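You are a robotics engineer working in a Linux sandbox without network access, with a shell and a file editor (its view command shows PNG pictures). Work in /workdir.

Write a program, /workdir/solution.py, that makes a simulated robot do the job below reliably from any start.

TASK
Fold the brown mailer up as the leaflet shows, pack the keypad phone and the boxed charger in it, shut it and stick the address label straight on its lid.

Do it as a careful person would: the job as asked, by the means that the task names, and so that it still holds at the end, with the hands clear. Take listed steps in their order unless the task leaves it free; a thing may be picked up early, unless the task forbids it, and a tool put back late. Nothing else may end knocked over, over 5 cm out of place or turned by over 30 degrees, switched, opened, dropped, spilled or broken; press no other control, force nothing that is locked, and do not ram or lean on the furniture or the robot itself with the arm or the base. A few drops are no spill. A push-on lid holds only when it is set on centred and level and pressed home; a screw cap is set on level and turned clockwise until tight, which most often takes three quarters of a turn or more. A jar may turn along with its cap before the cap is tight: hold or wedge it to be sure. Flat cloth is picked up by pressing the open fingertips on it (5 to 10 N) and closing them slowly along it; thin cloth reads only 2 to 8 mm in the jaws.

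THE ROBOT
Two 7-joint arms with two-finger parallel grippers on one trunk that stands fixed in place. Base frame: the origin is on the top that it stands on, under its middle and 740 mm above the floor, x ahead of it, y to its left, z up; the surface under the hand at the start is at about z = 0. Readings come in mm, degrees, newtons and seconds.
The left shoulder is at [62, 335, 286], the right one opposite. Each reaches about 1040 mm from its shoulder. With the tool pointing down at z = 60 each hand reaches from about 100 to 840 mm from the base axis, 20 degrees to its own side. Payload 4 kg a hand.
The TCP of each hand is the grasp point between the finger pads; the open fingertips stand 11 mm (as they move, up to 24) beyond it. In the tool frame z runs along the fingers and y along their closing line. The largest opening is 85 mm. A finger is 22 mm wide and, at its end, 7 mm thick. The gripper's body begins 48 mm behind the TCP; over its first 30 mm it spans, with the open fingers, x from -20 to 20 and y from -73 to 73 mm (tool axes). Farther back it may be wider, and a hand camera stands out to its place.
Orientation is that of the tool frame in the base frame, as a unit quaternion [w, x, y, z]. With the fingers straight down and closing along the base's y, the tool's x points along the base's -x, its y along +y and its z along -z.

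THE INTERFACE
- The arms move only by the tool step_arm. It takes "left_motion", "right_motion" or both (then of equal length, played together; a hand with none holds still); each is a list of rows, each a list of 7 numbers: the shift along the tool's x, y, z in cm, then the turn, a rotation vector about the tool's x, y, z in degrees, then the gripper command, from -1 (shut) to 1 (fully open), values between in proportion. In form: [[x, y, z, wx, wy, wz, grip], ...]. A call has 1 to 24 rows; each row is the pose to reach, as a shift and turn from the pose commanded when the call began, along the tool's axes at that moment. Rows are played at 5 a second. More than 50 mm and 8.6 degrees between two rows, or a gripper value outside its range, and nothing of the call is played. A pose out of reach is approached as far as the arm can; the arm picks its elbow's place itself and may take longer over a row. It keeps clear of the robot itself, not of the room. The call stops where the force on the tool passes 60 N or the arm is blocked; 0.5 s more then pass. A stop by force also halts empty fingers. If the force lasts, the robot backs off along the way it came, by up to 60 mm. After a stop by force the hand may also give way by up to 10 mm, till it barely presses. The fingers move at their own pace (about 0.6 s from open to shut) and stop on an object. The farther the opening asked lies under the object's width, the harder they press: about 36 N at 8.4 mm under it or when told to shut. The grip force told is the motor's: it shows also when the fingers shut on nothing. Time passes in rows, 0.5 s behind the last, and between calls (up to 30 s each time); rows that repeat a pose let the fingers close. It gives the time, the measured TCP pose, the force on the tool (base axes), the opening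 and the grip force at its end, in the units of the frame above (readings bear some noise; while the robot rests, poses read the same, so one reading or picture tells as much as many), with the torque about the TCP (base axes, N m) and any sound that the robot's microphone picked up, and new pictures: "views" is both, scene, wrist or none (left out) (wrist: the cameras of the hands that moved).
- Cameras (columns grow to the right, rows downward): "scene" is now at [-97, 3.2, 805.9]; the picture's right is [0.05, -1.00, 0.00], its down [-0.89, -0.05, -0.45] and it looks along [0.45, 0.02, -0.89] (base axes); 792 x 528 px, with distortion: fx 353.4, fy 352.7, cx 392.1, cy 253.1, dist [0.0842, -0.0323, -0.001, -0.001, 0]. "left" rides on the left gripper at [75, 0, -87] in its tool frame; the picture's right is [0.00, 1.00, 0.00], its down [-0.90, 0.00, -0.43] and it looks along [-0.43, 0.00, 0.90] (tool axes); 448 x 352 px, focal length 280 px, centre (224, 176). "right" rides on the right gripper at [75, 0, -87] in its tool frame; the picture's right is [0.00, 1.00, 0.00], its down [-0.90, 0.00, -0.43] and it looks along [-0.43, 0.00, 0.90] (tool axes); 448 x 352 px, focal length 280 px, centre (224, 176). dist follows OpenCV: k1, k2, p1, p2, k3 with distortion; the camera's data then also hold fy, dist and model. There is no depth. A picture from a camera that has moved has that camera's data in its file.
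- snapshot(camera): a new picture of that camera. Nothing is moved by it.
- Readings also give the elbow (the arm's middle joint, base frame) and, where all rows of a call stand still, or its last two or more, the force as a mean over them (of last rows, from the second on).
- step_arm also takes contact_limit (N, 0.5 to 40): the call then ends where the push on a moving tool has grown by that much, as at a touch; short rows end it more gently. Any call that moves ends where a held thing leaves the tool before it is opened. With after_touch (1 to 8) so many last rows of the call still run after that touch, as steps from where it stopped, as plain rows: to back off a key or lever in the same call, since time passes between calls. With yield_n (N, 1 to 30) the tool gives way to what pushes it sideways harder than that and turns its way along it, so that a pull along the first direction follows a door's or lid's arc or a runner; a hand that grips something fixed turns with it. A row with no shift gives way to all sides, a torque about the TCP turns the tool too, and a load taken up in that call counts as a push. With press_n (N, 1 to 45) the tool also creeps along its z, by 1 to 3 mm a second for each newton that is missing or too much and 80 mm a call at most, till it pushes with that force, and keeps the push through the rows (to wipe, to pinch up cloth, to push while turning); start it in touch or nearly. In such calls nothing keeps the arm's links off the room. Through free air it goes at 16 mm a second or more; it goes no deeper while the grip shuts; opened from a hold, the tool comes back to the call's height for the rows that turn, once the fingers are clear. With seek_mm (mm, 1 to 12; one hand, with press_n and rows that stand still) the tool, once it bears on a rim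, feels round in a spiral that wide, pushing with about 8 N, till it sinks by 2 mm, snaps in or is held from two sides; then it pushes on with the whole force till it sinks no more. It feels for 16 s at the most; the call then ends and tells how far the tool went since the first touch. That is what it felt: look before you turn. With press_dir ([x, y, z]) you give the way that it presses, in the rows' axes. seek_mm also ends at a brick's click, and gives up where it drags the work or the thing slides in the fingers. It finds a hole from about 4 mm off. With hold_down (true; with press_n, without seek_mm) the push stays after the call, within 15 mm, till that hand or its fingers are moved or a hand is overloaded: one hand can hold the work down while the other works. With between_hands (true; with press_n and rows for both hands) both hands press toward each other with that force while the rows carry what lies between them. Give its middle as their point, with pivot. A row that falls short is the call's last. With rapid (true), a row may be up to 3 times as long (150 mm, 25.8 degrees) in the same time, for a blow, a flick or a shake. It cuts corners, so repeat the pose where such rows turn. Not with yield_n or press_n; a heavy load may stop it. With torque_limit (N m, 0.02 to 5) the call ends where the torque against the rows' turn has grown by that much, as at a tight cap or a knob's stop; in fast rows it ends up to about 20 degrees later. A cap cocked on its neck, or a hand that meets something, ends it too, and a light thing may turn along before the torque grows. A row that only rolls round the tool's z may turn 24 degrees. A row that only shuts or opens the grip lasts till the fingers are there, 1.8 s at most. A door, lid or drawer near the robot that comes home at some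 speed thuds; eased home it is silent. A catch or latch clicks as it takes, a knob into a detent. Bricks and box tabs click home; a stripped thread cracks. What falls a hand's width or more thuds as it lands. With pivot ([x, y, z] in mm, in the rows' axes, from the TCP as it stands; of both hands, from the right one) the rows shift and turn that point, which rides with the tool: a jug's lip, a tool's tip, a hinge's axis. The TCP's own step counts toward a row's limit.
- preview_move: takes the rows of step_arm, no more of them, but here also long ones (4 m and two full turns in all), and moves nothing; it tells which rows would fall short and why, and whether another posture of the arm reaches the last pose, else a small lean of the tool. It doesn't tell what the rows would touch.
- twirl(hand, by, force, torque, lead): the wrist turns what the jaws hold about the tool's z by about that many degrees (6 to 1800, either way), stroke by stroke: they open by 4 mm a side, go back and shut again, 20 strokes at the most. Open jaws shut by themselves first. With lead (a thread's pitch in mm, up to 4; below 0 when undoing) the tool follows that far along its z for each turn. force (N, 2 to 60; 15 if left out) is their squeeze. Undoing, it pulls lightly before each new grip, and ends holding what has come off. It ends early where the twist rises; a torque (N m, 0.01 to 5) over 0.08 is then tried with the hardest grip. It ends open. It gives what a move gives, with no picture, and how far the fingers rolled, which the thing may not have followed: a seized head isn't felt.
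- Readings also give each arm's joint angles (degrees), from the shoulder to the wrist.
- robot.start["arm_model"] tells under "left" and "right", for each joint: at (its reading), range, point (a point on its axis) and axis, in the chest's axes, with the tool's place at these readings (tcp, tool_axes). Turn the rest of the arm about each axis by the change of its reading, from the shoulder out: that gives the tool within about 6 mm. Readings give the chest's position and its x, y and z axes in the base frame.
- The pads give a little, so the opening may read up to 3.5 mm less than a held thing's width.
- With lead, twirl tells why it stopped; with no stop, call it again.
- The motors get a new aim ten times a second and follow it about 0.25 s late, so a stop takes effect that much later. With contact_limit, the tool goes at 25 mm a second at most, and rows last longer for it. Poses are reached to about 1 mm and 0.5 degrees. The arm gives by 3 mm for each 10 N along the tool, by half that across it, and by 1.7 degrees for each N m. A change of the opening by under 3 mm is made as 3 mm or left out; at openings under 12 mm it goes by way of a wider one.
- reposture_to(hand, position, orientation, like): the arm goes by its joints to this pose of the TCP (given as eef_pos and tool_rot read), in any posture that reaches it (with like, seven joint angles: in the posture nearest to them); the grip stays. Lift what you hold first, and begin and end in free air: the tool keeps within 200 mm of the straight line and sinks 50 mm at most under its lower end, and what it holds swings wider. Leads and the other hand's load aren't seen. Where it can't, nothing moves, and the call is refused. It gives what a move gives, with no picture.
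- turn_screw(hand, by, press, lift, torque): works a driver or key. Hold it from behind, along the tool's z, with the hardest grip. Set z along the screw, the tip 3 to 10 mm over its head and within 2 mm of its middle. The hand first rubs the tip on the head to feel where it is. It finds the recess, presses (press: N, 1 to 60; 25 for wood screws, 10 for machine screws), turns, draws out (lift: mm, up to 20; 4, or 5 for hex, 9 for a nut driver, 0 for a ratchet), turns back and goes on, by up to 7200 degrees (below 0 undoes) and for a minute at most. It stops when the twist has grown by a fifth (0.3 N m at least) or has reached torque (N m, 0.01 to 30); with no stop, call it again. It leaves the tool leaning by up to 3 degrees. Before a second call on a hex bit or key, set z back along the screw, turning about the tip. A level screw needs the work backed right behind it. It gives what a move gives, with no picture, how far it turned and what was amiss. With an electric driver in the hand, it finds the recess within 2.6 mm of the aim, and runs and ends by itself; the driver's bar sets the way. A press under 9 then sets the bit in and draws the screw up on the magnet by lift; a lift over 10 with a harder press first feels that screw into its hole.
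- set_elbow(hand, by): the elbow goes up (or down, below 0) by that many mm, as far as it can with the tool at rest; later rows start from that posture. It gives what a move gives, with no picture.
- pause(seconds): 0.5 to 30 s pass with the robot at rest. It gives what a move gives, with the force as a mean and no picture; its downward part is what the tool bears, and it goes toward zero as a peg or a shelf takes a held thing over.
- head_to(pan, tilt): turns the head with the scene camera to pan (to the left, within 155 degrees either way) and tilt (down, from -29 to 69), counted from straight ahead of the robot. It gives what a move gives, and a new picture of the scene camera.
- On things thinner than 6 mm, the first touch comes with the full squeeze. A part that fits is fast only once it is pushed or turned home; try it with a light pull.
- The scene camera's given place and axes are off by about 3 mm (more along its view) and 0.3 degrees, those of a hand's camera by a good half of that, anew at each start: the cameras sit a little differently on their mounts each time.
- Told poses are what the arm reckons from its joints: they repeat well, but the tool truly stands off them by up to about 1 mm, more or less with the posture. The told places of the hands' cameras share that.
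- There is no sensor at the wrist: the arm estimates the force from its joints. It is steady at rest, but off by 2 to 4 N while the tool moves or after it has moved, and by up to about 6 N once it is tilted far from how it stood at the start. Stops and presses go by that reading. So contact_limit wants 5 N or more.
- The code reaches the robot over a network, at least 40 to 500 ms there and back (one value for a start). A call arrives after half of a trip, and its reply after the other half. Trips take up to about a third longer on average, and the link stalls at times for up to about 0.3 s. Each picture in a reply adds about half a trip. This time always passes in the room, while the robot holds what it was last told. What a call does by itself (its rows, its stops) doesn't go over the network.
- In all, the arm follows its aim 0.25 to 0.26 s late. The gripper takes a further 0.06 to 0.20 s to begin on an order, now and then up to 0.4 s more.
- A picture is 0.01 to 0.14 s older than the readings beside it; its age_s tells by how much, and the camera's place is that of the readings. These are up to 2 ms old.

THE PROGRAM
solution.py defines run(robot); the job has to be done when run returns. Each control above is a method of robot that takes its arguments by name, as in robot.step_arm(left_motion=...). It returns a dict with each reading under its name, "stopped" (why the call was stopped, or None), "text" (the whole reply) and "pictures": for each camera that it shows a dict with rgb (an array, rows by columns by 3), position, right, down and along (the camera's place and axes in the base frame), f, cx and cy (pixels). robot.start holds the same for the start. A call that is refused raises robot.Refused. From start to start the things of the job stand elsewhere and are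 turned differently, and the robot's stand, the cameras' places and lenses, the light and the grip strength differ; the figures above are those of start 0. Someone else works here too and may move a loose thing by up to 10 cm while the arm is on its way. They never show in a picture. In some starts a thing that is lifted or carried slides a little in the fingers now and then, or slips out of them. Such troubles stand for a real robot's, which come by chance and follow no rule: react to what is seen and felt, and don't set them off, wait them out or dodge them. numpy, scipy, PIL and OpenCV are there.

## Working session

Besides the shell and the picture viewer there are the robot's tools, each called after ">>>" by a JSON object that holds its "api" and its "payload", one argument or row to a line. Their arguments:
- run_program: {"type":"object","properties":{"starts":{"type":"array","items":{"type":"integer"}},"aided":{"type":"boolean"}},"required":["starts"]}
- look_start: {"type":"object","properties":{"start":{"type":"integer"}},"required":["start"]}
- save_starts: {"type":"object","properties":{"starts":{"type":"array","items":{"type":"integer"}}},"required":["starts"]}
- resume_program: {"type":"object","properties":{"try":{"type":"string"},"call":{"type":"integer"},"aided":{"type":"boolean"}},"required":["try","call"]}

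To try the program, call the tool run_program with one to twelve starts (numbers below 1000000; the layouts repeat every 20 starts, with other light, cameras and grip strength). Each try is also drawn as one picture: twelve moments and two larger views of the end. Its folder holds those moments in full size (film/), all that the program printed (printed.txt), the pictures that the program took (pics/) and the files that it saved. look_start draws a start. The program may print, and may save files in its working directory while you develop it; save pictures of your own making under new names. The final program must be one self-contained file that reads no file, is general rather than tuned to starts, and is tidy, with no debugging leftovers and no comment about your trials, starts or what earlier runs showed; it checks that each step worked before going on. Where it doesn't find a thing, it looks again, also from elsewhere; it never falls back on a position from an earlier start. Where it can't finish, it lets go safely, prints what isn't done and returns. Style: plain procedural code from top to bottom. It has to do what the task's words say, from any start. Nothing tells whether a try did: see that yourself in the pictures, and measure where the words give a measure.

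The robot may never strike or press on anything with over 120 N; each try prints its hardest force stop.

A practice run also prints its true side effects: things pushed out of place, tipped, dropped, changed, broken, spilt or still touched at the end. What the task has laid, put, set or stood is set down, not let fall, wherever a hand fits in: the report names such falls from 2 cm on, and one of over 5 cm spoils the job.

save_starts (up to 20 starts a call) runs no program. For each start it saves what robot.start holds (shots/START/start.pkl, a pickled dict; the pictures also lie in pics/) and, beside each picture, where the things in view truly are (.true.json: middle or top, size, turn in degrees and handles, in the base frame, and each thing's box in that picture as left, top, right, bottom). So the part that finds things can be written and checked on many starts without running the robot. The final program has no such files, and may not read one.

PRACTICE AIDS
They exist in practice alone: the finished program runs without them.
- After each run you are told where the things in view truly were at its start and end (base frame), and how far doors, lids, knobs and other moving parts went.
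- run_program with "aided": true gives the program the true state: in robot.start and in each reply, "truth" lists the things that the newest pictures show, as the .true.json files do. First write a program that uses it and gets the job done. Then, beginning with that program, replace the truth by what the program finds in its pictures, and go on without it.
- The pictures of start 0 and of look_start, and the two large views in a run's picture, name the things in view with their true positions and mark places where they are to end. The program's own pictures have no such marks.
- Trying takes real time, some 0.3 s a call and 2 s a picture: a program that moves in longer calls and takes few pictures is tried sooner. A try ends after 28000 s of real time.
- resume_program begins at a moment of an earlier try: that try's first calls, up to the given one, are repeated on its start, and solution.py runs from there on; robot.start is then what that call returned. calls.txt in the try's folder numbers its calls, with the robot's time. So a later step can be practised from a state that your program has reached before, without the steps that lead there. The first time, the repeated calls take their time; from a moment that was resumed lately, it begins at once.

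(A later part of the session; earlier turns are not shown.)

```bash
cd /workdir; cat dev/e12.py dev/e13.py dev/e14.py dev/e15.py dev/e16.py; cat tmp/m.py; cat dev/rect.py; cat tmp/mm.py; cat tmp/lab.py; cat shots/19/pics/*scene.true.json | head -150; ls runs; ls shots/19/pics
```

```text
def run(robot):
    begin(robot,163); state.update(mat=(440,124,0),box=(416,28,91),label=(203,-204,-124),phone=(247,473,1),charger=(424,512,-100))
    state['aim']['left']=box(front_grip(-1,z=20))
    move({'right':[box(astride(-1,95,95,95))]})
    seat_tabs(-1); print('CALL', state['n'])
    fold_wing(-1); snap('scene')
def run(robot):
    begin(robot,216); state.update(mat=(440,124,0),box=(419,36,91),label=(203,-204,-124),phone=(247,473,1),charger=(424,512,-100))
    state['aim']['right']=on((418,32,91),front_grip(1,z=20))
    side=1
    roll_side(side); truebox()
    seat_tabs(side)
    print('CALL', state['n'])
    fold_wing(side)
    bend_lid_back(side)
    release_front(side)
    snap('left'); snap('scene'); truebox(); print('CALL',state['n'])
    travel({'right':(vec(380,-260,230),box(tips([0,0,0],tool(180)))[1],0)},z=120)
    pack_phone(); print('CALL',state['n'])
    pack_charger(); print('CALL',state['n'])
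    shut()
def run(robot):
    begin(robot,254); state.update(mat=(440,124,0),box=(420,38,91),label=(203,-204,-124),phone=(247,473,1),charger=(424,512,-100))
    travel({'right':(vec(380,-260,230),box(tips([0,0,0],tool(180)))[1],0)},z=120)
    pack_phone(); print('CALL',state['n'])
    pack_charger(); print('CALL',state['n'])
    shut()
def run(robot):
    begin(robot,292); state.update(mat=(440,124,0),box=(417,39,91),label=(203,-204,-124))
    state.pop('phone',0); state.pop('charger',0)
    shut()
def run(robot):
    begin(robot,330); state.update(mat=(440,124,0),box=(420,37,92),label=(203,-204,-124))
    state.pop('phone',0); state.pop('charger',0)
    h='right'; R=tool(180)
    move({h:[box(tips([-15,-42,110],R))]})
    def precise(tag):
        snap('left',tag); print({k:TR[k]['now'] for k in ('lid','tuck flap','back wall','front wall') if k in TR})
    for z in (85,80,75,70,66,62,58,54,50):
        move({h:[box(tips([-15,-42,z],R))]},mm=5); pause(0.5); rep(h); precise('')
    move({h:[box(tips([-15,-42,100],R))]},mm=10); precise('free')
    move({h:[box(tips([-15,-42,60],R))]},mm=10); pause(25); rep(h)
    move({h:[box(tips([-15,-42,100],R))]},mm=10); precise('free'); pause(3); precise('free')
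import sys; sys.path.insert(0,'/workdir/dev')
from rect import *
from lay import truth,R2
def top(c,X,Y,z=0):
    uv=project(c,np.stack([X,Y,0*X+z],-1)).astype(np.float32)
    return cv2.remap(np.ascontiguousarray(c['rgb']),uv[...,0],uv[...,1],cv2.INTER_LINEAR).astype(np.float32)
ims=[];acc=[]
for s in range(20):
    c=load(f'/workdir/shots/{s}/pics/000_scene.png')
    X,Y=np.meshgrid(np.arange(0,800,4.),np.arange(-560,560,4.),indexing='ij')
    im=top(c,X,Y); im/=np.median(im.reshape(-1,3),0)
    g=((im[...,1]>1.45*im[...,0])&(im[...,1]>.15)).astype(np.uint8); g=cv2.morphologyEx(g,cv2.MORPH_OPEN,np.ones((3,3)))
    tb=(np.ptp(im,axis=2)<.18*im.max(2))&(im.min(2)>.6)
    sc=g*1.-.3*tb; best=None
    for a in np.arange(-60,60,1.):
        k=np.zeros((171,171),np.float32)
        P=np.array([[-1,-1],[1,-1],[1,1],[-1,1]])*[220,230]@R2(a).T/4+85
        cv2.fillPoly(k,[np.int32(P[:,::-1]*16)],1,shift=4)
        r=cv2.filter2D(sc.astype(np.float32),-1,k,borderType=cv2.BORDER_CONSTANT); i=np.unravel_index(r.argmax(),r.shape)
        if best is None or r[i]>best[0]: best=(r[i],a,X[i],Y[i])
    _,a,x,y=best; T=truth(s); o=np.array([x,y])
    f=lambda n:(np.round((np.array(T[n]['centre'][:2])-o)@R2(a)),round(T[n]['yaw']-a)) if n in T else None
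    print(s,a,x,y,'robot',np.round(-o@R2(a)),'leaf',f('leaflet'),'label',f('address label'),'ph',f('keypad phone'),'ch',f('boxed charger'))
    A,B=np.meshgrid(np.arange(500,-560,-2.),np.arange(760,-760,-2.),indexing='ij'); P=np.stack([A,B],-1)@R2(a).T+o
    t=top(c,P[...,0],P[...,1]); acc.append(t/np.percentile(t,90)*200)
m=np.median(acc,0)[...,::-1].clip(0,255).astype(np.uint8).copy()
for g in range(-700,701,100):
    for k in range(-700,701,100): cv2.circle(m,((760-k)//2,(500-g)//2),2 if g or k else 5,(0,0,255),-1)
cv2.imwrite('/workdir/tmp/a.png',cv2.resize(m,None,fx=1.5,fy=1.5))
import cv2, numpy as np, json
def load(f):
    c=json.load(open(f[:-4]+'.json')); c['rgb']=cv2.imread(f)[...,::-1]; return c
def project(c,P):
    d=np.asarray(P,float)-np.array(c['position']); z=d@np.array(c['along']); x=d@np.array(c['right'])/z; y=d@np.array(c['down'])/z
    if 'dist' in c:
        k1,k2,p1,p2,k3=c['dist']; r=x*x+y*y; s=1+r*(k1+r*(k2+r*k3))
        x,y=x*s+2*p1*x*y+p2*(r+2*x*x),y*s+p1*(r+2*y*y)+2*p2*x*y
    return np.stack([c['cx']+c['f']*x,c['cy']+c.get('fy',c['f'])*y],-1)
import cv2,numpy as np,glob,sys
# mm.py cols scale crop run:cam:idx,idx ...
cols,sc=int(sys.argv[1]),float(sys.argv[2]); crop=None if sys.argv[3]=='-' else [int(x) for x in sys.argv[3].split(',')]
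ims=[]
for a in sys.argv[4:]:
    run,cam,idx=a.split(':',2); d=sorted(glob.glob(f'/workdir/runs/{run}'))[-1]
    f=sorted(glob.glob(f'{d}/pics/*_{cam}.png'))
    f=[f[int(i)] for i in idx.split(',')] if ':' not in idx else f[slice(*[int(x) if x else None for x in idx.split(':')])]
    for x in f:
        im=cv2.imread(x)
        if crop: im=im[crop[1]:crop[3],crop[0]:crop[2]]
        im=cv2.convertScaleAbs(im,alpha=min(2.2,200/max(1,np.percentile(im,95))))
        im=cv2.resize(im,None,fx=sc,fy=sc,interpolation=cv2.INTER_CUBIC if sc>1 else cv2.INTER_AREA)
        if ims and im.shape!=ims[0].shape: im=cv2.resize(im,ims[0].shape[1::-1])
        cv2.putText(im,x.split('/')[-3][-7:]+' '+x.split('/')[-1][:-4],(4,14),0,0.45,(0,255,255),1); ims.append(im)
while len(ims)%cols: ims.append(ims[0]*0)
cv2.imwrite('/workdir/tmp/a.png',np.vstack([np.hstack(ims[i:i+cols]) for i in range(0,len(ims),cols)]))
import json,glob,pickle
exec(open('dev/p0_head.py').read()); exec(open('dev/p1_geom.py').read()); exec(open('dev/p2_move.py').read())
MATS=[(324,0,-45),(436,84,0),(420,36,0),(384,-28,0),(428,28,0),(428,224,0),(432,-168,0),(400,68,-45),(440,24,0),(432,-68,0),(432,24,0),(432,-68,0),(440,-76,0),(428,-72,0),(428,-76,0),(440,24,0),(436,24,0),(432,-172,0),(428,-76,0),(440,124,0)]
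def truth(s):
    T={}
    for f in glob.glob(f'shots/{s}/pics/*.true.json'):
        d=json.load(open(f)); d=d if isinstance(d,list) else d.get('things',d)
        for e in d: T[e['name']]=e
    return T
if __name__=='__main__':
  print(str(json.load(open('shots/19/pics/000_scene.true.json')))[:300])
  for s in range(20):
    T=truth(s); sp=lambda n:(*T[n]['centre'][:2],T[n]['yaw']) if n in T else None
    L=sp('address label'); print(s,MATS[s],'L',L,'P',sp('keypad phone'),'C',sp('boxed charger'),'B',sp('brown mailer'))
{"time_s": 0.0, "things": [{"name": "brown mailer", "centre": [315.0, 219.0, 2.0], "size": [196.0, 108.0, 3.0], "yaw": 65.0, "tilt": 0, "foot_top_z": [0.0, 3.0], "box": [308, 195, 404, 275]}, {"name": "keypad phone", "centre": [247.0, 473.0, 8.0], "size": [112.0, 47.0, 16.0], "yaw": 1.0, "tilt": 0, "foot_top_z": [0.0, 16.0], "box": [222, 208, 258, 247]}, {"name": "brown mailer inside", "top": [311.0, 220.0, 3.0], "size": [152.0, 81.0], "yaw": 65.0}, {"name": "boxed charger", "centre": [424.0, 512.0, 12.0], "size": [74.0, 44.0, 24.0], "yaw": -100.0, "tilt": 0, "foot_top_z": [0.0, 24.0], "box": [234, 152, 273, 182]}, {"name": "address label", "centre": [203.0, -204.0, 75.0], "size": [110.0, 92.0, 0.0], "yaw": -124.0, "tilt": 0, "foot_top_z": [74.0, 76.0], "box": [512, 280, 592, 355]}, {"name": "brown mailer front wall", "centre": [392.0, 182.0, 2.0], "moves": "turns", "axis": [-0.43, -0.9, 0.0], "pivot": [363.0, 195.0, 2.0], "now": 0.0, "shut_open": [90.0, 0.0], "box": [342, 180, 421, 241]}, {"name": "brown mailer left front ear", "centre": [340.0, 75.0, 2.0], "handles": [[328.0, 61.0, 2.0]], "moves": "turns", "axis": [-0.9, 0.43, 0.0], "pivot": [352.0, 96.0, 2.0], "now": -0.0, "shut_open": [90.0, 0.0], "box": [404, 223, 433, 252]}, {"name": "brown mailer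 left outer wall", "centre": [259.0, 101.0, 2.0], "moves": "turns", "axis": [-0.9, 0.43, 0.0], "pivot": [272.0, 130.0, 2.0], "now": -0.0, "shut_open": [90.0, 0.0], "box": [372, 242, 427, 293]}, {"name": "leaflet", "centre": [632.0, 484.0, 133.0], "size": [420.0, 193.0, 265.0], "yaw": -91.0, "tilt": 0, "foot_top_z": [0.0, 265.0], "box": [195, -15, 382, 156]}, {"name": "brown mailer right front ear", "centre": [442.0, 290.0, 2.0], "handles": [[446.0, 308.0, 2.0]], "moves": "turns", "axis": [0.9, -0.43, 0.0], "pivot": [433.0, 267.0, 2.0], "now": -0.0, "shut_open": [90.0, 0.0], "box": [329, 174, 359, 195]}, {"name": "brown mailer right inner wall", "centre": [400.0, 398.0, 2.0], "handles": [[410.0, 420.0, 2.0]], "moves": "turns", "axis": [0.9, -0.43, 0.0], "pivot": [387.0, 370.0, 2.0], "now": 0.0, "shut_open": [90.0, 0.0], "box": [272, 167, 319, 208]}, {"name": "brown mailer left wall top", "centre": [244.0, 70.0, 2.0], "moves": "turns", "axis": [-0.9, 0.43, 0.0], "pivot": [245.0, 73.0, 2.0], "now": 0.0, "shut_open": [90.0, 0.0], "box": [395, 259, 428, 294]}, {"name": "brown mailer right wall top", "centre": [385.0, 368.0, 2.0], "moves": "turns", "axis": [0.9, -0.43, 0.0], "pivot": [384.0, 364.0, 2.0], "now": 0.0, "shut_open": [90.0, 0.0], "box": [289, 180, 321, 209]}, {"name": "brown mailer left inner wall", "centre": [229.0, 39.0, 2.0], "handles": [[219.0, 18.0, 2.0]], "moves": "turns", "axis": [-0.9, 0.43, 0.0], "pivot": [242.0, 67.0, 2.0], "now": 0.0, "shut_open": [90.0, 0.0], "box": [398, 260, 449, 311]}, {"name": "brown mailer right outer wall", "centre": [371.0, 336.0, 2.0], "moves": "turns", "axis": [0.9, -0.43, 0.0], "pivot": [357.0, 307.0, 2.0], "now": -0.0, "shut_open": [90.0, 0.0], "box": [289, 181, 341, 225]}, {"name": "brown mailer right back ear", "centre": [290.0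, 362.0, 2.0], "handles": [[301.0, 377.0, 2.0]], "moves": "turns", "axis": [0.9, -0.43, 0.0], "pivot": [278.0, 341.0, 2.0], "now": 0.0, "shut_open": [90.0, 0.0], "box": [280, 215, 309, 243]}]}002_start1
003_start1
004_start4
005_start16
006_start16
007_start16
008_start16
009_start16
010_start16
011_start16
012_start16
013_start16
014_start16
015_start16
016_start16
017_start16
017_start19
018_start19
019_start19
020_start19
021_start19
022_start19
023_start19
024_start19
025_start19
026_start19
027_start19
028_start19
029_start19
030_start19
031_start19
032_start19
033_start19
034_start19
035_start19
036_start19
037_start1
038_start1
039_start1
040_start1
041_start1
043_start1
043_start101
043_start21
043_start41
043_start61
043_start81
044_start1
044_start101
044_start21
044_start41
044_start61
044_start81
045_start61
046_start61
047_start0
047_start10
047_start15
047_start9
000_left.json
000_left.png
000_left.true.json
000_right.json
000_right.png
000_right.true.json
000_scene.json
000_scene.png
000_scene.true.json
```

View /workdir/start0/pics/000_scene.png

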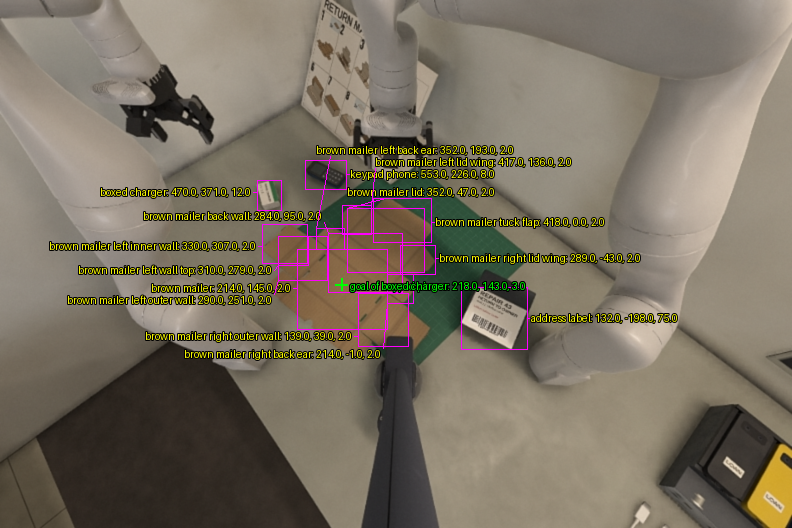

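```bash
cd /workdir; for d in runs/0{17,18,19,2?,30,31,32,33,34,35,36}_*; do echo $d $(ls $d/pics/*.png 2>/dev/null | wc -l) $(ls $d/pics/*.png | head -2 | xargs -n1 basename) $(ls $d/pics/*.png | tail -1 | xargs -n1 basename); done; ls runs/019_start19 runs/019_start19/pics | head -40; cat runs/019_start19/log.txt | head -70 | cut -c1-170
```

```text
runs/017_start16 29 000_left.png 000_right.png 114_scene.png
runs/017_start19 29 000_left.png 000_right.png 115_scene.png
runs/018_start19 21 085_left.png 089_left.png 169_right.png
runs/019_start19 27 131_scene.png 136_right.png 237_right.png
runs/020_start19 17 132_scene.png 137_right.png 179_right.png
runs/021_start19 14 152_right.png 158_right.png 185_right.png
runs/022_start19 15 153_right.png 158_right.png 187_right.png
runs/023_start19 11 153_right.png 157_right.png 196_right.png
runs/024_start19 8 153_right.png 158_right.png 172_right.png
runs/025_start19 14 153_right.png 158_right.png 185_right.png
runs/026_start19 12 132_scene.png 141_right.png 170_right.png
runs/027_start19 26 116_left.png 122_right.png 196_right.png
runs/028_start19 22 198_right.png 202_left.png 262_scene.png
runs/029_start19 8 264_scene.png 267_right.png 281_right.png
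runs/030_start19 6 199_right.png 204_right.png 218_scene.png
runs/031_start19 26 219_scene.png 232_left.png 336_left.png
runs/032_start19 28 259_left.png 264_left.png 357_left.png
runs/033_start19 28 301_scene.png 316_left.png 383_scene.png
runs/034_start19 20 344_left.png 348_right.png 383_scene.png
runs/035_start19 13 385_scene.png 389_left.png 422_left.png
runs/036_start19 3 424_left.png 431_right.png 433_right.png
runs/019_start19:
calls.txt
film
film.png
log.txt
pics
printed.txt
solution.py

runs/019_start19/pics:
131_scene.json
131_scene.png
136_right.json
136_right.png
140_right.json
140_right.png
144_right.json
144_right.png
148_right.json
148_right.png
153_right.json
153_right.png
157_right.json
157_right.png
161_right.json
161_right.png
166_right.json
166_right.png
175_right.json
175_right.png
179_right.json
179_right.png
183_right.json
183_right.png
188_right.json
188_right.png
192_right.json
192_right.png
196_right.json
196_right.png
#108 hold left tip [ 44.5 -15.1 4.6] F [ 9.9 3.9 33.1] w 0.0 q [ 10 45 -7 109 -41 36 20] t 187.4
#109 snap right BW=79 FW=80 | [412.0, 30.0, 2.0] 91.0 t0
y sq 6 dz 0 F0 6.3 6.0 F1 7.0 -0.8 BW=79 FW=80 LIW=4 LWT=4 | [412.0, 30.0, 2.0] 91.0 t0
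y sq 8 dz 0 F0 10.4 5.3 F1 9.4 0.1 BW=79 FW=80 LIW=5 LWT=5 | [412.0, 30.0, 2.0] 90.0 t0
y sq 10 dz 0 F0 13.8 5.9 F1 12.5 0.3 BW=79 FW=80 LIW=6 LWT=5 | [412.0, 30.0, 2.0] 90.0 t0
y sq 12 dz 0 F0 18.8 6.7 F1 17.5 0.9 BW=78 FW=80 LIW=5 LWT=4 | [413.0, 29.0, 2.0] 90.0 t0
y sq 8 dz 1.5 F0 10.8 0.0 F1 8.2 0.0 BW=78 FW=80 LIW=6 LWT=6 | [413.0, 29.0, 2.0] 90.0 t0
y sq 10 dz 1.5 F0 14.4 1.1 F1 14.2 1.9 BW=78 FW=80 LIW=6 LWT=5 | [413.0, 29.0, 2.0] 90.0 t0
y sq 8 dz -2 F0 10.6 10.8 F1 9.3 -0.5 BW=78 FW=80 LIW=5 LWT=4 | [413.0, 29.0, 2.0] 90.0 t0
#139 swing right t 220.9
x sq 3 dz 0 F0 10.3 6.8 F1 8.7 0.7 BW=78 FW=80 LIW=3 LOW=2 LWT=3 | [413.0, 29.0, 2.0] 90.0 t0
x sq 5 dz 0 F0 12.0 6.5 F1 11.9 0.7 BW=78 FW=80 LIW=6 LWT=5 | [413.0, 29.0, 2.0] 90.0 t0
x sq 7 dz 0 F0 15.2 7.0 F1 15.0 0.5 BW=78 FW=80 LIW=5 LWT=5 | [413.0, 29.0, 2.0] 90.0 t0
x sq 9 dz 0 F0 19.0 7.2 F1 17.2 0.8 BW=78 FW=80 LIW=5 LWT=4 | [413.0, 29.0, 2.0] 90.0 t0
x sq 7 dz 1.5 F0 15.1 3.3 F1 13.9 1.1 BW=78 FW=80 LIW=6 LWT=6 | [413.0, 29.0, 2.0] 90.0 t0
x sq 7 dz -2 F0 16.1 9.9 F1 14.1 -0.8 BW=78 FW=80 LIW=4 LWT=4 | [413.0, 30.0, 2.0] 89.0 t0
#167 swing right t 252.7
#171 ear right tip [-67.7 -33.8 32.1] F [-0.2 1.2 -0.2] w 0.0 q [ 19 45 -12 94 -10 46 -20] t 259.2
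#172 snap right BW=78 FW=73 LFE=156 | [413.0, 29.0, 2.0] 89.0 t0
#175 snap right free BW=78 FW=72 LFE=89 | [413.0, 29.0, 2.0] 89.0 t0
#177 ear right tip [-67.5 36. 31.9] F [ 0.2 -2.3 -0.3] w 0.0 q [-25 62 -46 121 -33 16 30] t 270.6
#178 snap right BW=70 FW=72 LBE=150 LFE=89 | [413.0, 29.0, 2.0] 89.0 t0
#181 snap right free BW=69 FW=72 LBE=85 LFE=89 | [413.0, 29.0, 2.0] 89.0 t0
CALL 181
#184 preload right tip [-234.5 -0.8 0.2] F [-16.6 -0.6 6. ] w 0.0 q [ 24 37 5 121 -5 23 -16] t 281.1
#185 peeled right tip [-208.3 -0. 46. ] F [-11.9 2.7 11.1] w 0.0 q [ 28 31 6 117 -5 32 -20] t 283.6
#186 snap right BW=69 FW=72 LBE=85 LFE=89 LIW=49 LWT=4 | [413.0, 29.0, 2.0] 89.0 t0
#188 snap right free BW=68 FW=72 LBE=85 LFE=89 LIW=19 LOW=4 | [413.0, 29.0, 2.0] 89.0 t0
#189 rolled60 right tip [-91.2 -7.9 96.7] F [-0.5 -0.2 0.2] w 53.9 q [ 34 38 3 91 -10 62 -27] t 289.3
#190 snap right BW=68 FW=72 LBE=85 LFE=89 LOW=5 | [414.0, 29.0, 2.0] 89.0 t0
#191 down right tip [-74.7 -7.8 33.6] F [-0.6 0.2 -1. ] w 53.9 q [ 35 45 2 92 -10 54 -27] t 291.7
#192 snap right BW=68 FW=72 LBE=85 LFE=89 LOW=5 | [414.0, 29.0, 2.0] 89.0 t0
#193 near right tip [-93.6 -8.2 30.4] F [ 0.7 -0.4 -0.5] w 14.0 q [ 33 44 3 94 -10 53 -25] t 293.6
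#194 snap right BW=68 FW=72 LBE=85 LFE=89 LIW=20 LOW=5 | [414.0, 29.0, 2.0] 89.0 t0
#195 shut right tip [-94.9 -7.3 29.3] F [0.6 0.9 0.8] w 2.8 q [ 33 44 3 94 -10 53 -25] t 294.9
#196 snap right BW=68 FW=72 LBE=85 LFE=90 LIW=20 LOW=5 | [414.0, 29.0, 2.0] 89.0 t0
#197 pressed right tip [-94.4 -7.2 28.9] F [-0.9 5.7 10.6] w 3.1 q [ 33 44 3 94 -10 52 -25] t 296.2
#198 snap right BW=68 FW=73 LBE=85 LFE=91 LIW=20 LOW=5 | [414.0, 28.0, 2.0] 89.0 t0
#201 snap right free BW=68 FW=72 LBE=85 LFE=89 LOW=5 | [414.0, 28.0, 2.0] 89.0 t0
```

```bash
cd /workdir; python3 tmp/mm.py 6 0.7 - '017_start19:left::' '017_start19:right::' '017_start19:scene::'; ls runs/017_start19/pics/*.png | xargs -n1 basename | tr '\n' ' '; grep -E 'snap' runs/017_start19/log.txt | cut -c1-120
```

```text
000_left.png 000_right.png 000_scene.png 006_scene.png 007_left.png 008_right.png 015_right.png 016_left.png 022_right.png 024_right.png 027_right.png 031_right.png 043_left.png 051_left.png 055_left.png 056_right.png 063_left.png 065_left.png 068_left.png 072_left.png 081_left.png 082_right.png 088_left.png 090_left.png 092_left.png 096_left.png 106_left.png 114_left.png 115_scene.png #4 snap scene | [315.0, 219.0, 2.0] 65.0 t0
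#5 snap left | [315.0, 219.0, 2.0] 65.0 t0
#6 snap right | [315.0, 219.0, 2.0] 65.0 t0
#11 snap right | [315.0, 219.0, 2.0] 65.0 t0
#12 snap left | [315.0, 219.0, 2.0] 65.0 t0
#17 snap right FW=43 | [313.0, 218.0, 2.0] 64.0 t0
#19 snap right free FW=16 | [313.0, 218.0, 2.0] 64.0 t0
#21 snap right FW=136 LFE=-2 RFE=-2 | [313.0, 218.0, 2.0] 64.0 t0
#24 snap right free FW=80 | [313.0, 218.0, 2.0] 64.0 t0
#34 snap left FW=90 | [316.0, 217.0, 2.0] 64.0 t0
#40 snap left FW=80 | [395.0, -3.0, 2.0] 0.0 t0
#43 snap left FW=80 | [395.0, -3.0, 2.0] 0.0 t0
#44 snap right FW=80 | [395.0, -3.0, 2.0] 0.0 t0
#50 snap left FW=80 TF=5 | [397.0, 0.0, 2.0] 0.0 t0
#52 snap left free FW=80 TF=5 | [397.0, 0.0, 2.0] 0.0 t0
#54 snap left FW=80 TF=140 | [396.0, -1.0, 2.0] 0.0 t0
#57 snap left free FW=80 TF=82 | [396.0, -1.0, 2.0] 0.0 t0
#64 snap left FW=80 TF=82 | [396.0, -1.0, 2.0] 0.0 t0
#65 snap right FW=80 TF=82 | [396.0, -1.0, 2.0] 0.0 t0
#70 snap left FW=80 TF=82 | [396.0, -1.0, 2.0] 0.0 t0
#72 snap left free FW=80 TF=82 | [396.0, -1.0, 2.0] 0.0 t0
#74 snap left FW=80 TF=82 | [397.0, -1.0, 2.0] 0.0 t0
#77 snap left free FW=80 TF=82 | [397.0, -1.0, 2.0] 0.0 t0
#85 snap left FW=90 | [397.0, -4.0, 2.0] 0.0 t0
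#92 snap left FW=80 | [413.0, 29.0, 2.0] 90.0 t0
#93 snap scene FW=80 | [413.0, 29.0, 2.0] 90.0 t0
```

View /workdir/tmp/a.png

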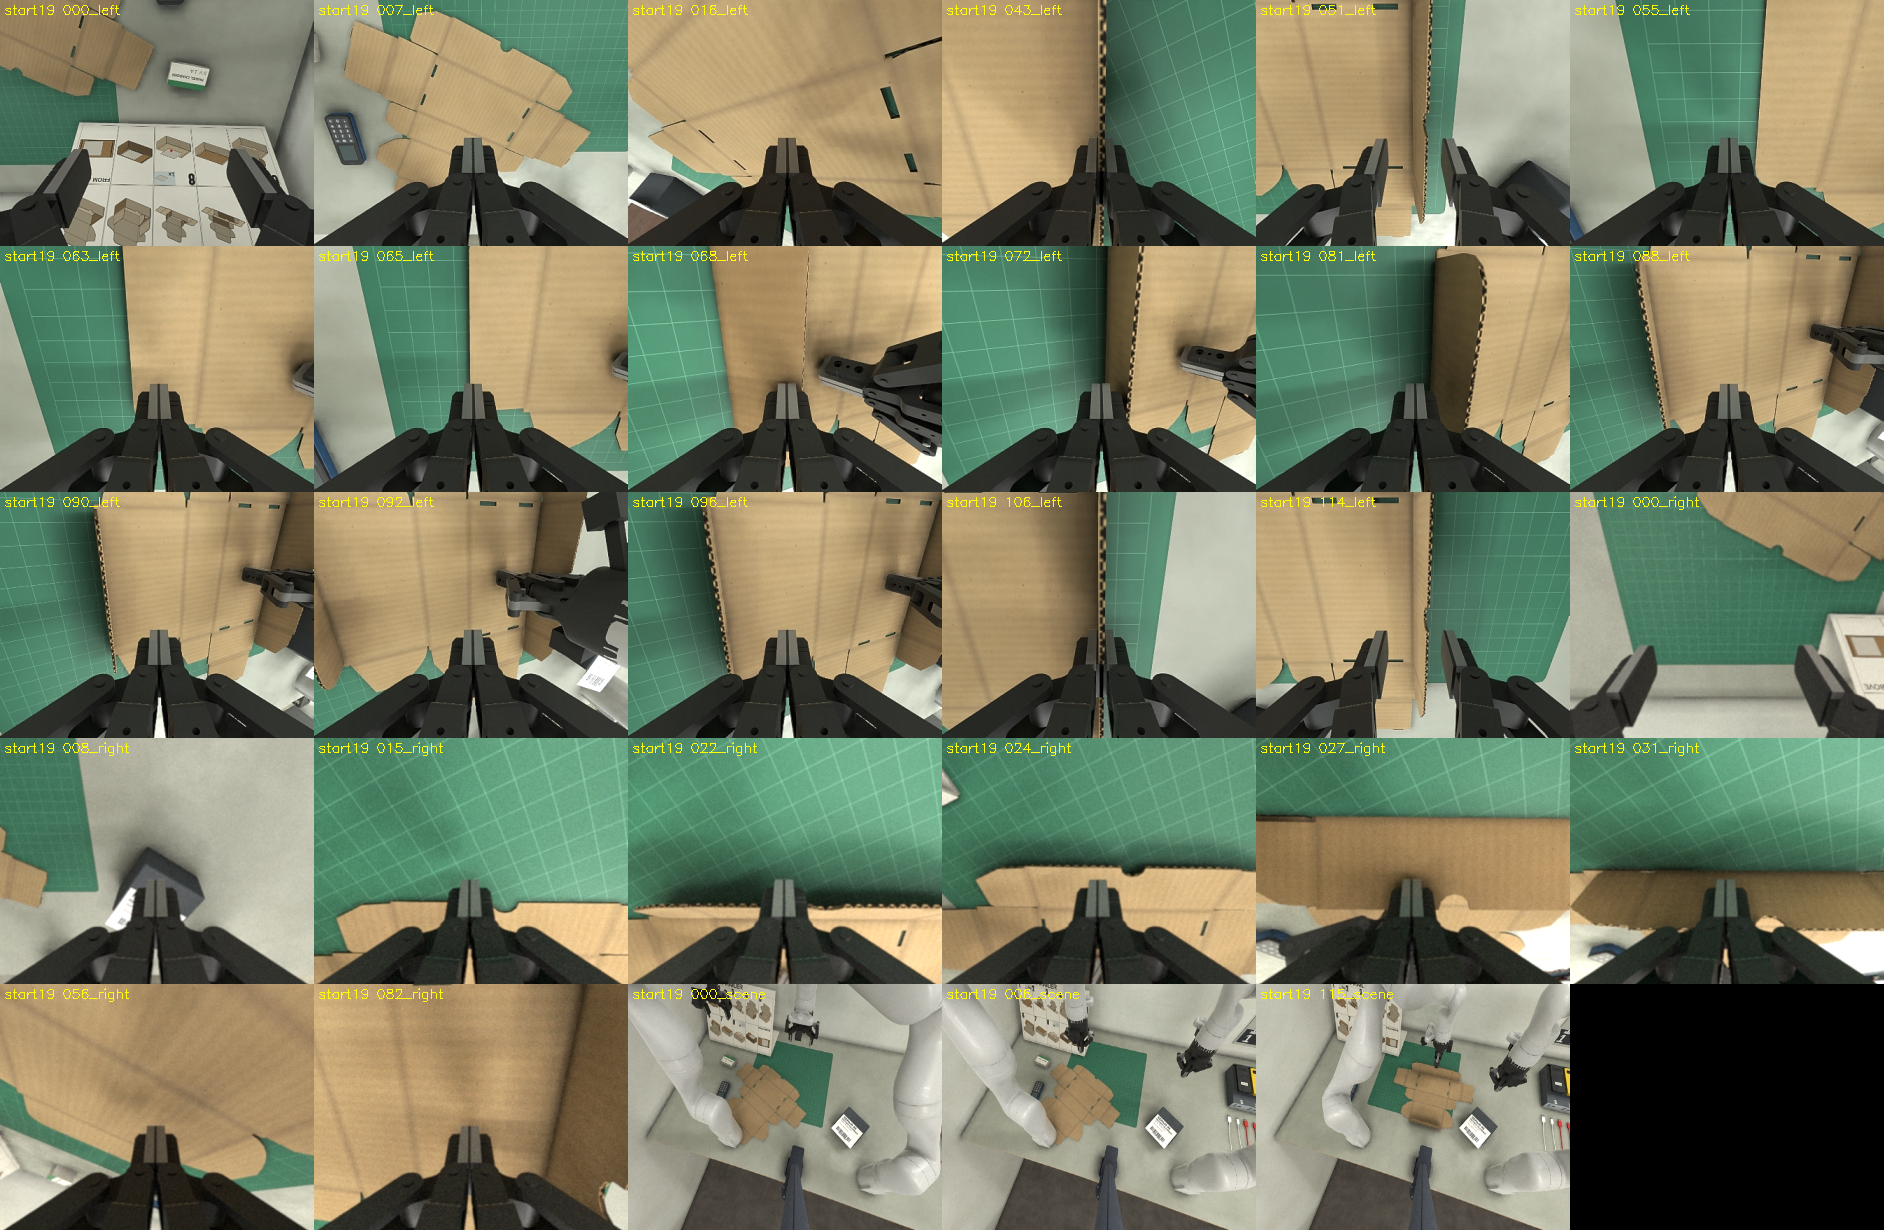

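```bash
cd /workdir; python3 tmp/mm.py 7 0.6 - '027_start19:left::' '027_start19:right::' '027_start19:scene::' '031_start19:left::' '031_start19:right::' '031_start19:scene::' '033_start19:left:-3:' '033_start19:right:-3:' '033_start19:scene:-1:'; cat runs/027_start19/solution.py | tail -15;  grep -E 'snap' runs/027_start19/log.txt runs/031_start19/log.txt | cut -c1-190
```

```text
    state['box']=tspot('brown mailer')
def loose_solids():
    return [block(state[n],SIZES[n]) for n in SIZES if n in state]
SIZES={'phone':(112,47,16),'charger':(74,44,24)}
def begin(robot,n=0):
    state.update(robot=robot,reading=robot.start,aim={},n=n); note(robot.start)
    for h in HANDS: w=width(h); state['aim'][h]=(*measured(h),0. if w<4 else min(w,85.))
    for k,n in (('box','brown mailer'),('phone','keypad phone'),('charger','boxed charger'),('label','address label')):
        if n in TR: state[k]=tspot(n)
def run(robot):
    begin(robot,91); state.update(mat=(440,124,0),box=(410,31,90),label=(203,-204,-124),phone=(247,473,1),charger=(424,512,-100))
    fold_back_wall(); truebox(); print('CALL',state['n'])
    side=-1; h=hand_at(side)
    fold_side(side)
    move({h:[opened(aim(h),30)]});  snap(h,'open'); move({h:[shifted(aim(h),UP*70)]},may_stop=True); snap(h,'free'); pause(2); snap(h,'free')
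runs/027_start19/log.txt:#96 snap right BW=29 FW=80 TF=82 | [410.0, 31.0, 2.0] 90.0 t0
runs/027_start19/log.txt:#99 snap right BW=138 FW=80 LBE=-3 RBE=-3 | [412.0, 31.0, 2.0] 90.0 t0
runs/027_start19/log.txt:#100 snap left BW=138 FW=80 LBE=-3 RBE=-3 | [412.0, 31.0, 2.0] 90.0 t0
runs/027_start19/log.txt:#103 snap right free BW=82 FW=80 lid=2 TF=82 | [412.0, 31.0, 2.0] 91.0 t0
runs/027_start19/log.txt:#112 snap right BW=78 FW=90 | [414.0, 29.0, 2.0] 91.0 t0
runs/027_start19/log.txt:#115 snap right BW=78 FW=90 LFE=161 | [413.0, 30.0, 2.0] 91.0 t0
runs/027_start19/log.txt:#118 snap right free BW=78 FW=90 LFE=93 | [414.0, 29.0, 2.0] 91.0 t0
runs/027_start19/log.txt:#121 snap right BW=74 FW=90 LBE=156 LFE=93 | [414.0, 29.0, 2.0] 91.0 t0
runs/027_start19/log.txt:#124 snap right free BW=72 FW=90 LBE=89 LFE=93 | [414.0, 30.0, 2.0] 91.0 t0
runs/027_start19/log.txt:#127 snap right BW=72 FW=63 LBE=89 LFE=93 | [416.0, 30.0, 18.0] 91.0 t11
runs/027_start19/log.txt:#130 snap right BW=72 FW=90 LBE=89 LFE=93 LIW=5 LOW=8 LWT=5 | [416.0, 29.0, 2.0] 91.0 t0
runs/027_start19/log.txt:#132 snap right BW=72 FW=90 LBE=89 LFE=93 LIW=5 LOW=74 LWT=6 | [417.0, 29.0, 2.0] 91.0 t0
runs/027_start19/log.txt:#135 snap right free BW=72 FW=91 LBE=89 LFE=93 | [417.0, 28.0, 2.0] 91.0 t0
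runs/027_start19/log.txt:#139 snap right nudged BW=82 FW=91 LFE=93 LLW=2 lid=2 | [417.0, 28.0, 2.0] 91.0 t0
runs/027_start19/log.txt:#142 snap right BW=82 FW=91 LBE=91 LFE=93 LIW=13 LLW=2 LOW=90 LWT=40 | [416.0, 28.0, 2.0] 91.0 t0
runs/027_start19/log.txt:#144 snap right BW=82 FW=91 LBE=90 LFE=93 LIW=13 LLW=2 LOW=90 LWT=74 | [416.0, 29.0, 2.0] 91.0 t0
runs/027_start19/log.txt:#146 snap right BW=83 FW=90 LBE=90 LFE=93 LIW=35 LLW=2 LOW=90 LWT=81 | [416.0, 29.0, 2.0] 91.0 t0
runs/027_start19/log.txt:#148 snap right BW=83 FW=90 LBE=90 LFE=93 LIW=60 LLW=2 LOW=90 LWT=87 lid=2 | [416.0, 29.0, 2.0] 91.0 t0
runs/027_start19/log.txt:#150 snap right BW=83 FW=90 LBE=89 LFE=92 LIW=76 LLW=2 LOW=89 LWT=88 | [416.0, 28.0, 2.0] 91.0 t0
runs/027_start19/log.txt:#152 snap right BW=82 FW=90 LBE=90 LFE=90 LIW=110 LOW=90 LWT=70 | [416.0, 28.0, 2.0] 91.0 t0
runs/027_start19/log.txt:#154 snap right BW=82 FW=90 LBE=90 LFE=90 LIW=110 LOW=90 LWT=70 | [416.0, 28.0, 2.0] 91.0 t0
runs/027_start19/log.txt:#156 snap right BW=82 FW=90 LBE=90 LFE=90 LIW=104 LOW=90 LWT=76 | [416.0, 28.0, 2.0] 91.0 t0
runs/027_start19/log.txt:#159 snap right open BW=82 FW=91 LBE=90 LFE=90 LIW=102 LOW=90 LWT=77 | [417.0, 29.0, 2.0] 91.0 t0
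runs/027_start19/log.txt:#161 snap right free BW=82 FW=91 LBE=90 LFE=90 LIW=102 LOW=90 LWT=77 | [416.0, 28.0, 2.0] 91.0 t0
runs/027_start19/log.txt:#163 snap right free BW=82 FW=91 LBE=90 LFE=90 LIW=102 LOW=90 LWT=77 | [416.0, 28.0, 2.0] 91.0 t0
runs/031_start19/log.txt:#193 snap left FW=90 LFE=90 LIW=97 LOW=90 LWT=82 | [418.0, 32.0, 2.0] 91.0 t0
runs/031_start19/log.txt:#196 snap left BW=88 FW=90 LFE=90 LIW=97 LLW=95 LOW=90 LWT=82 RFE=161 | [418.0, 32.0, 2.0] 91.0 t0
runs/031_start19/log.txt:#199 snap left free FW=90 LFE=90 LIW=97 LOW=90 LWT=82 RFE=93 | [419.0, 32.0, 2.0] 91.0 t0
runs/031_start19/log.txt:#202 snap left BW=89 FW=90 LFE=90 LIW=97 LOW=90 LWT=82 RBE=163 RFE=93 | [418.0, 30.0, 2.0] 92.0 t0
runs/031_start19/log.txt:#205 snap left free FW=90 LBE=90 LFE=90 LIW=97 LOW=90 LWT=82 RBE=94 RFE=93 | [419.0, 31.0, 2.0] 91.0 t0
runs/031_start19/log.txt:#208 snap left BW=89 FW=90 LFE=90 LIW=97 LLW=95 LOW=90 LWT=82 RFE=93 | [421.0, 33.0, 45.0] 91.0 t17
runs/031_start19/log.txt:#211 snap left BW=89 FW=90 LFE=90 LIW=97 LLW=95 LOW=90 LWT=82 RIW=5 ROW=9 RWT=6 | [419.0, 35.0, 2.0] 91.0 t0
runs/031_start19/log.txt:#213 snap left FW=90 LBE=90 LFE=90 LIW=97 LOW=90 LWT=82 RFE=92 RIW=6 ROW=75 RWT=6 | [419.0, 35.0, 2.0] 91.0 t0
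runs/031_start19/log.txt:#216 snap left free BW=89 FW=90 LFE=90 LIW=97 LLW=95 LOW=90 LWT=82 RFE=92 | [419.0, 36.0, 2.0] 91.0 t0
runs/031_start19/log.txt:#223 snap left FW=90 LFE=90 LIW=97 LOW=90 LWT=82 RBE=89 RFE=89 RIW=81 ROW=89 RWT=85 | [420.0, 36.0, 2.0] 91.0 t0
runs/031_start19/log.txt:#229 snap left FW=90 LFE=90 LIW=97 LOW=90 LWT=82 RBE=90 RFE=90 RIW=44 ROW=50 RWT=56 | [420.0, 35.0, 2.0] 91.0 t0
runs/031_start19/log.txt:#236 snap left FW=91 LFE=90 LIW=97 LOW=90 LWT=82 lid=3 RBE=90 RIW=49 RLW=93 RWT=63 TF=78 | [418.0, 27.0, 4.0] 94.0 t1
runs/031_start19/log.txt:#238 snap left FW=91 LFE=90 LIW=97 LOW=90 LWT=82 lid=-2 RBE=90 RIW=49 RLW=92 RWT=63 TF=78 | [419.0, 28.0, 4.0] 94.0 t1
runs/031_start19/log.txt:#241 snap left free BW=88 FW=91 LFE=90 LIW=97 LLW=94 LOW=90 LWT=82 lid=3 RIW=50 RLW=52 RWT=64 | [421.0, 34.0, 2.0] 91.0 t1
runs/031_start19/log.txt:#244 snap left BW=83 FW=90 LBE=90 LFE=90 LIW=98 LOW=90 LWT=82 lid=-46 RFE=90 RLW=50 TF=95 | [417.0, 35.0, 2.0] 92.0 t0
runs/031_start19/log.txt:#247 snap left free BW=86 FW=90 LBE=90 LFE=90 LIW=98 LLW=94 LOW=90 LWT=82 RFE=90 RLW=40 TF=83 | [419.0, 35.0, 2.0] 91.0 t0
runs/031_start19/log.txt:#251 snap left BW=86 FW=90 LBE=90 LFE=90 LIW=98 LLW=94 LOW=90 LWT=82 lid=-22 RLW=39 TF=82 | [422.0, 37.0, 2.0] 91.0 t0
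runs/031_start19/log.txt:#252 snap scene BW=86 FW=90 LBE=90 LFE=90 LIW=98 LLW=94 LOW=90 LWT=82 lid=-22 RLW=39 TF=82 | [422.0, 37.0, 2.0] 91.0 t0
runs/031_start19/log.txt:#265 snap left over BW=86 FW=90 LFE=90 LIW=98 LLW=94 LOW=90 LWT=82 lid=-22 RIW=43 RLW=39 TF=82 | [422.0, 37.0, 2.0] 91.0 t0
runs/031_start19/log.txt:#267 snap left BW=86 FW=90 LFE=90 LIW=98 LLW=94 LOW=90 LWT=82 lid=-22 RIW=43 ROW=46 TF=82 | [422.0, 37.0, 2.0] 91.0 t0
runs/031_start19/log.txt:#270 snap left up BW=87 FW=90 LFE=90 LIW=98 LLW=94 LOW=90 LWT=82 lid=-23 RIW=42 RLW=40 TF=67 | [420.0, 37.0, 2.0] 90.0 t0
runs/031_start19/log.txt:#275 snap left up BW=87 FW=90 LFE=90 LIW=98 LLW=94 LWT=82 lid=-23 RFE=90 RIW=42 RLW=40 TF=67 | [420.0, 37.0, 2.0] 90.0 t0
runs/031_start19/log.txt:#284 snap left over BW=87 FW=90 LFE=90 LIW=98 LLW=94 LWT=82 lid=-23 RFE=90 RIW=42 RLW=40 TF=67 | [420.0, 37.0, 2.0] 90.0 t0
runs/031_start19/log.txt:#287 snap left BW=87 FW=90 LFE=90 LIW=98 LOW=90 LWT=82 lid=-23 RBE=90 RFE=90 RIW=42 ROW=46 | [420.0, 37.0, 2.0] 90.0 t0
runs/031_start19/log.txt:#290 snap left up BW=87 FW=90 LFE=90 LIW=98 LLW=94 LWT=82 lid=-23 RFE=90 RIW=42 RLW=40 TF=67 | [420.0, 37.0, 2.0] 90.0 t0
```

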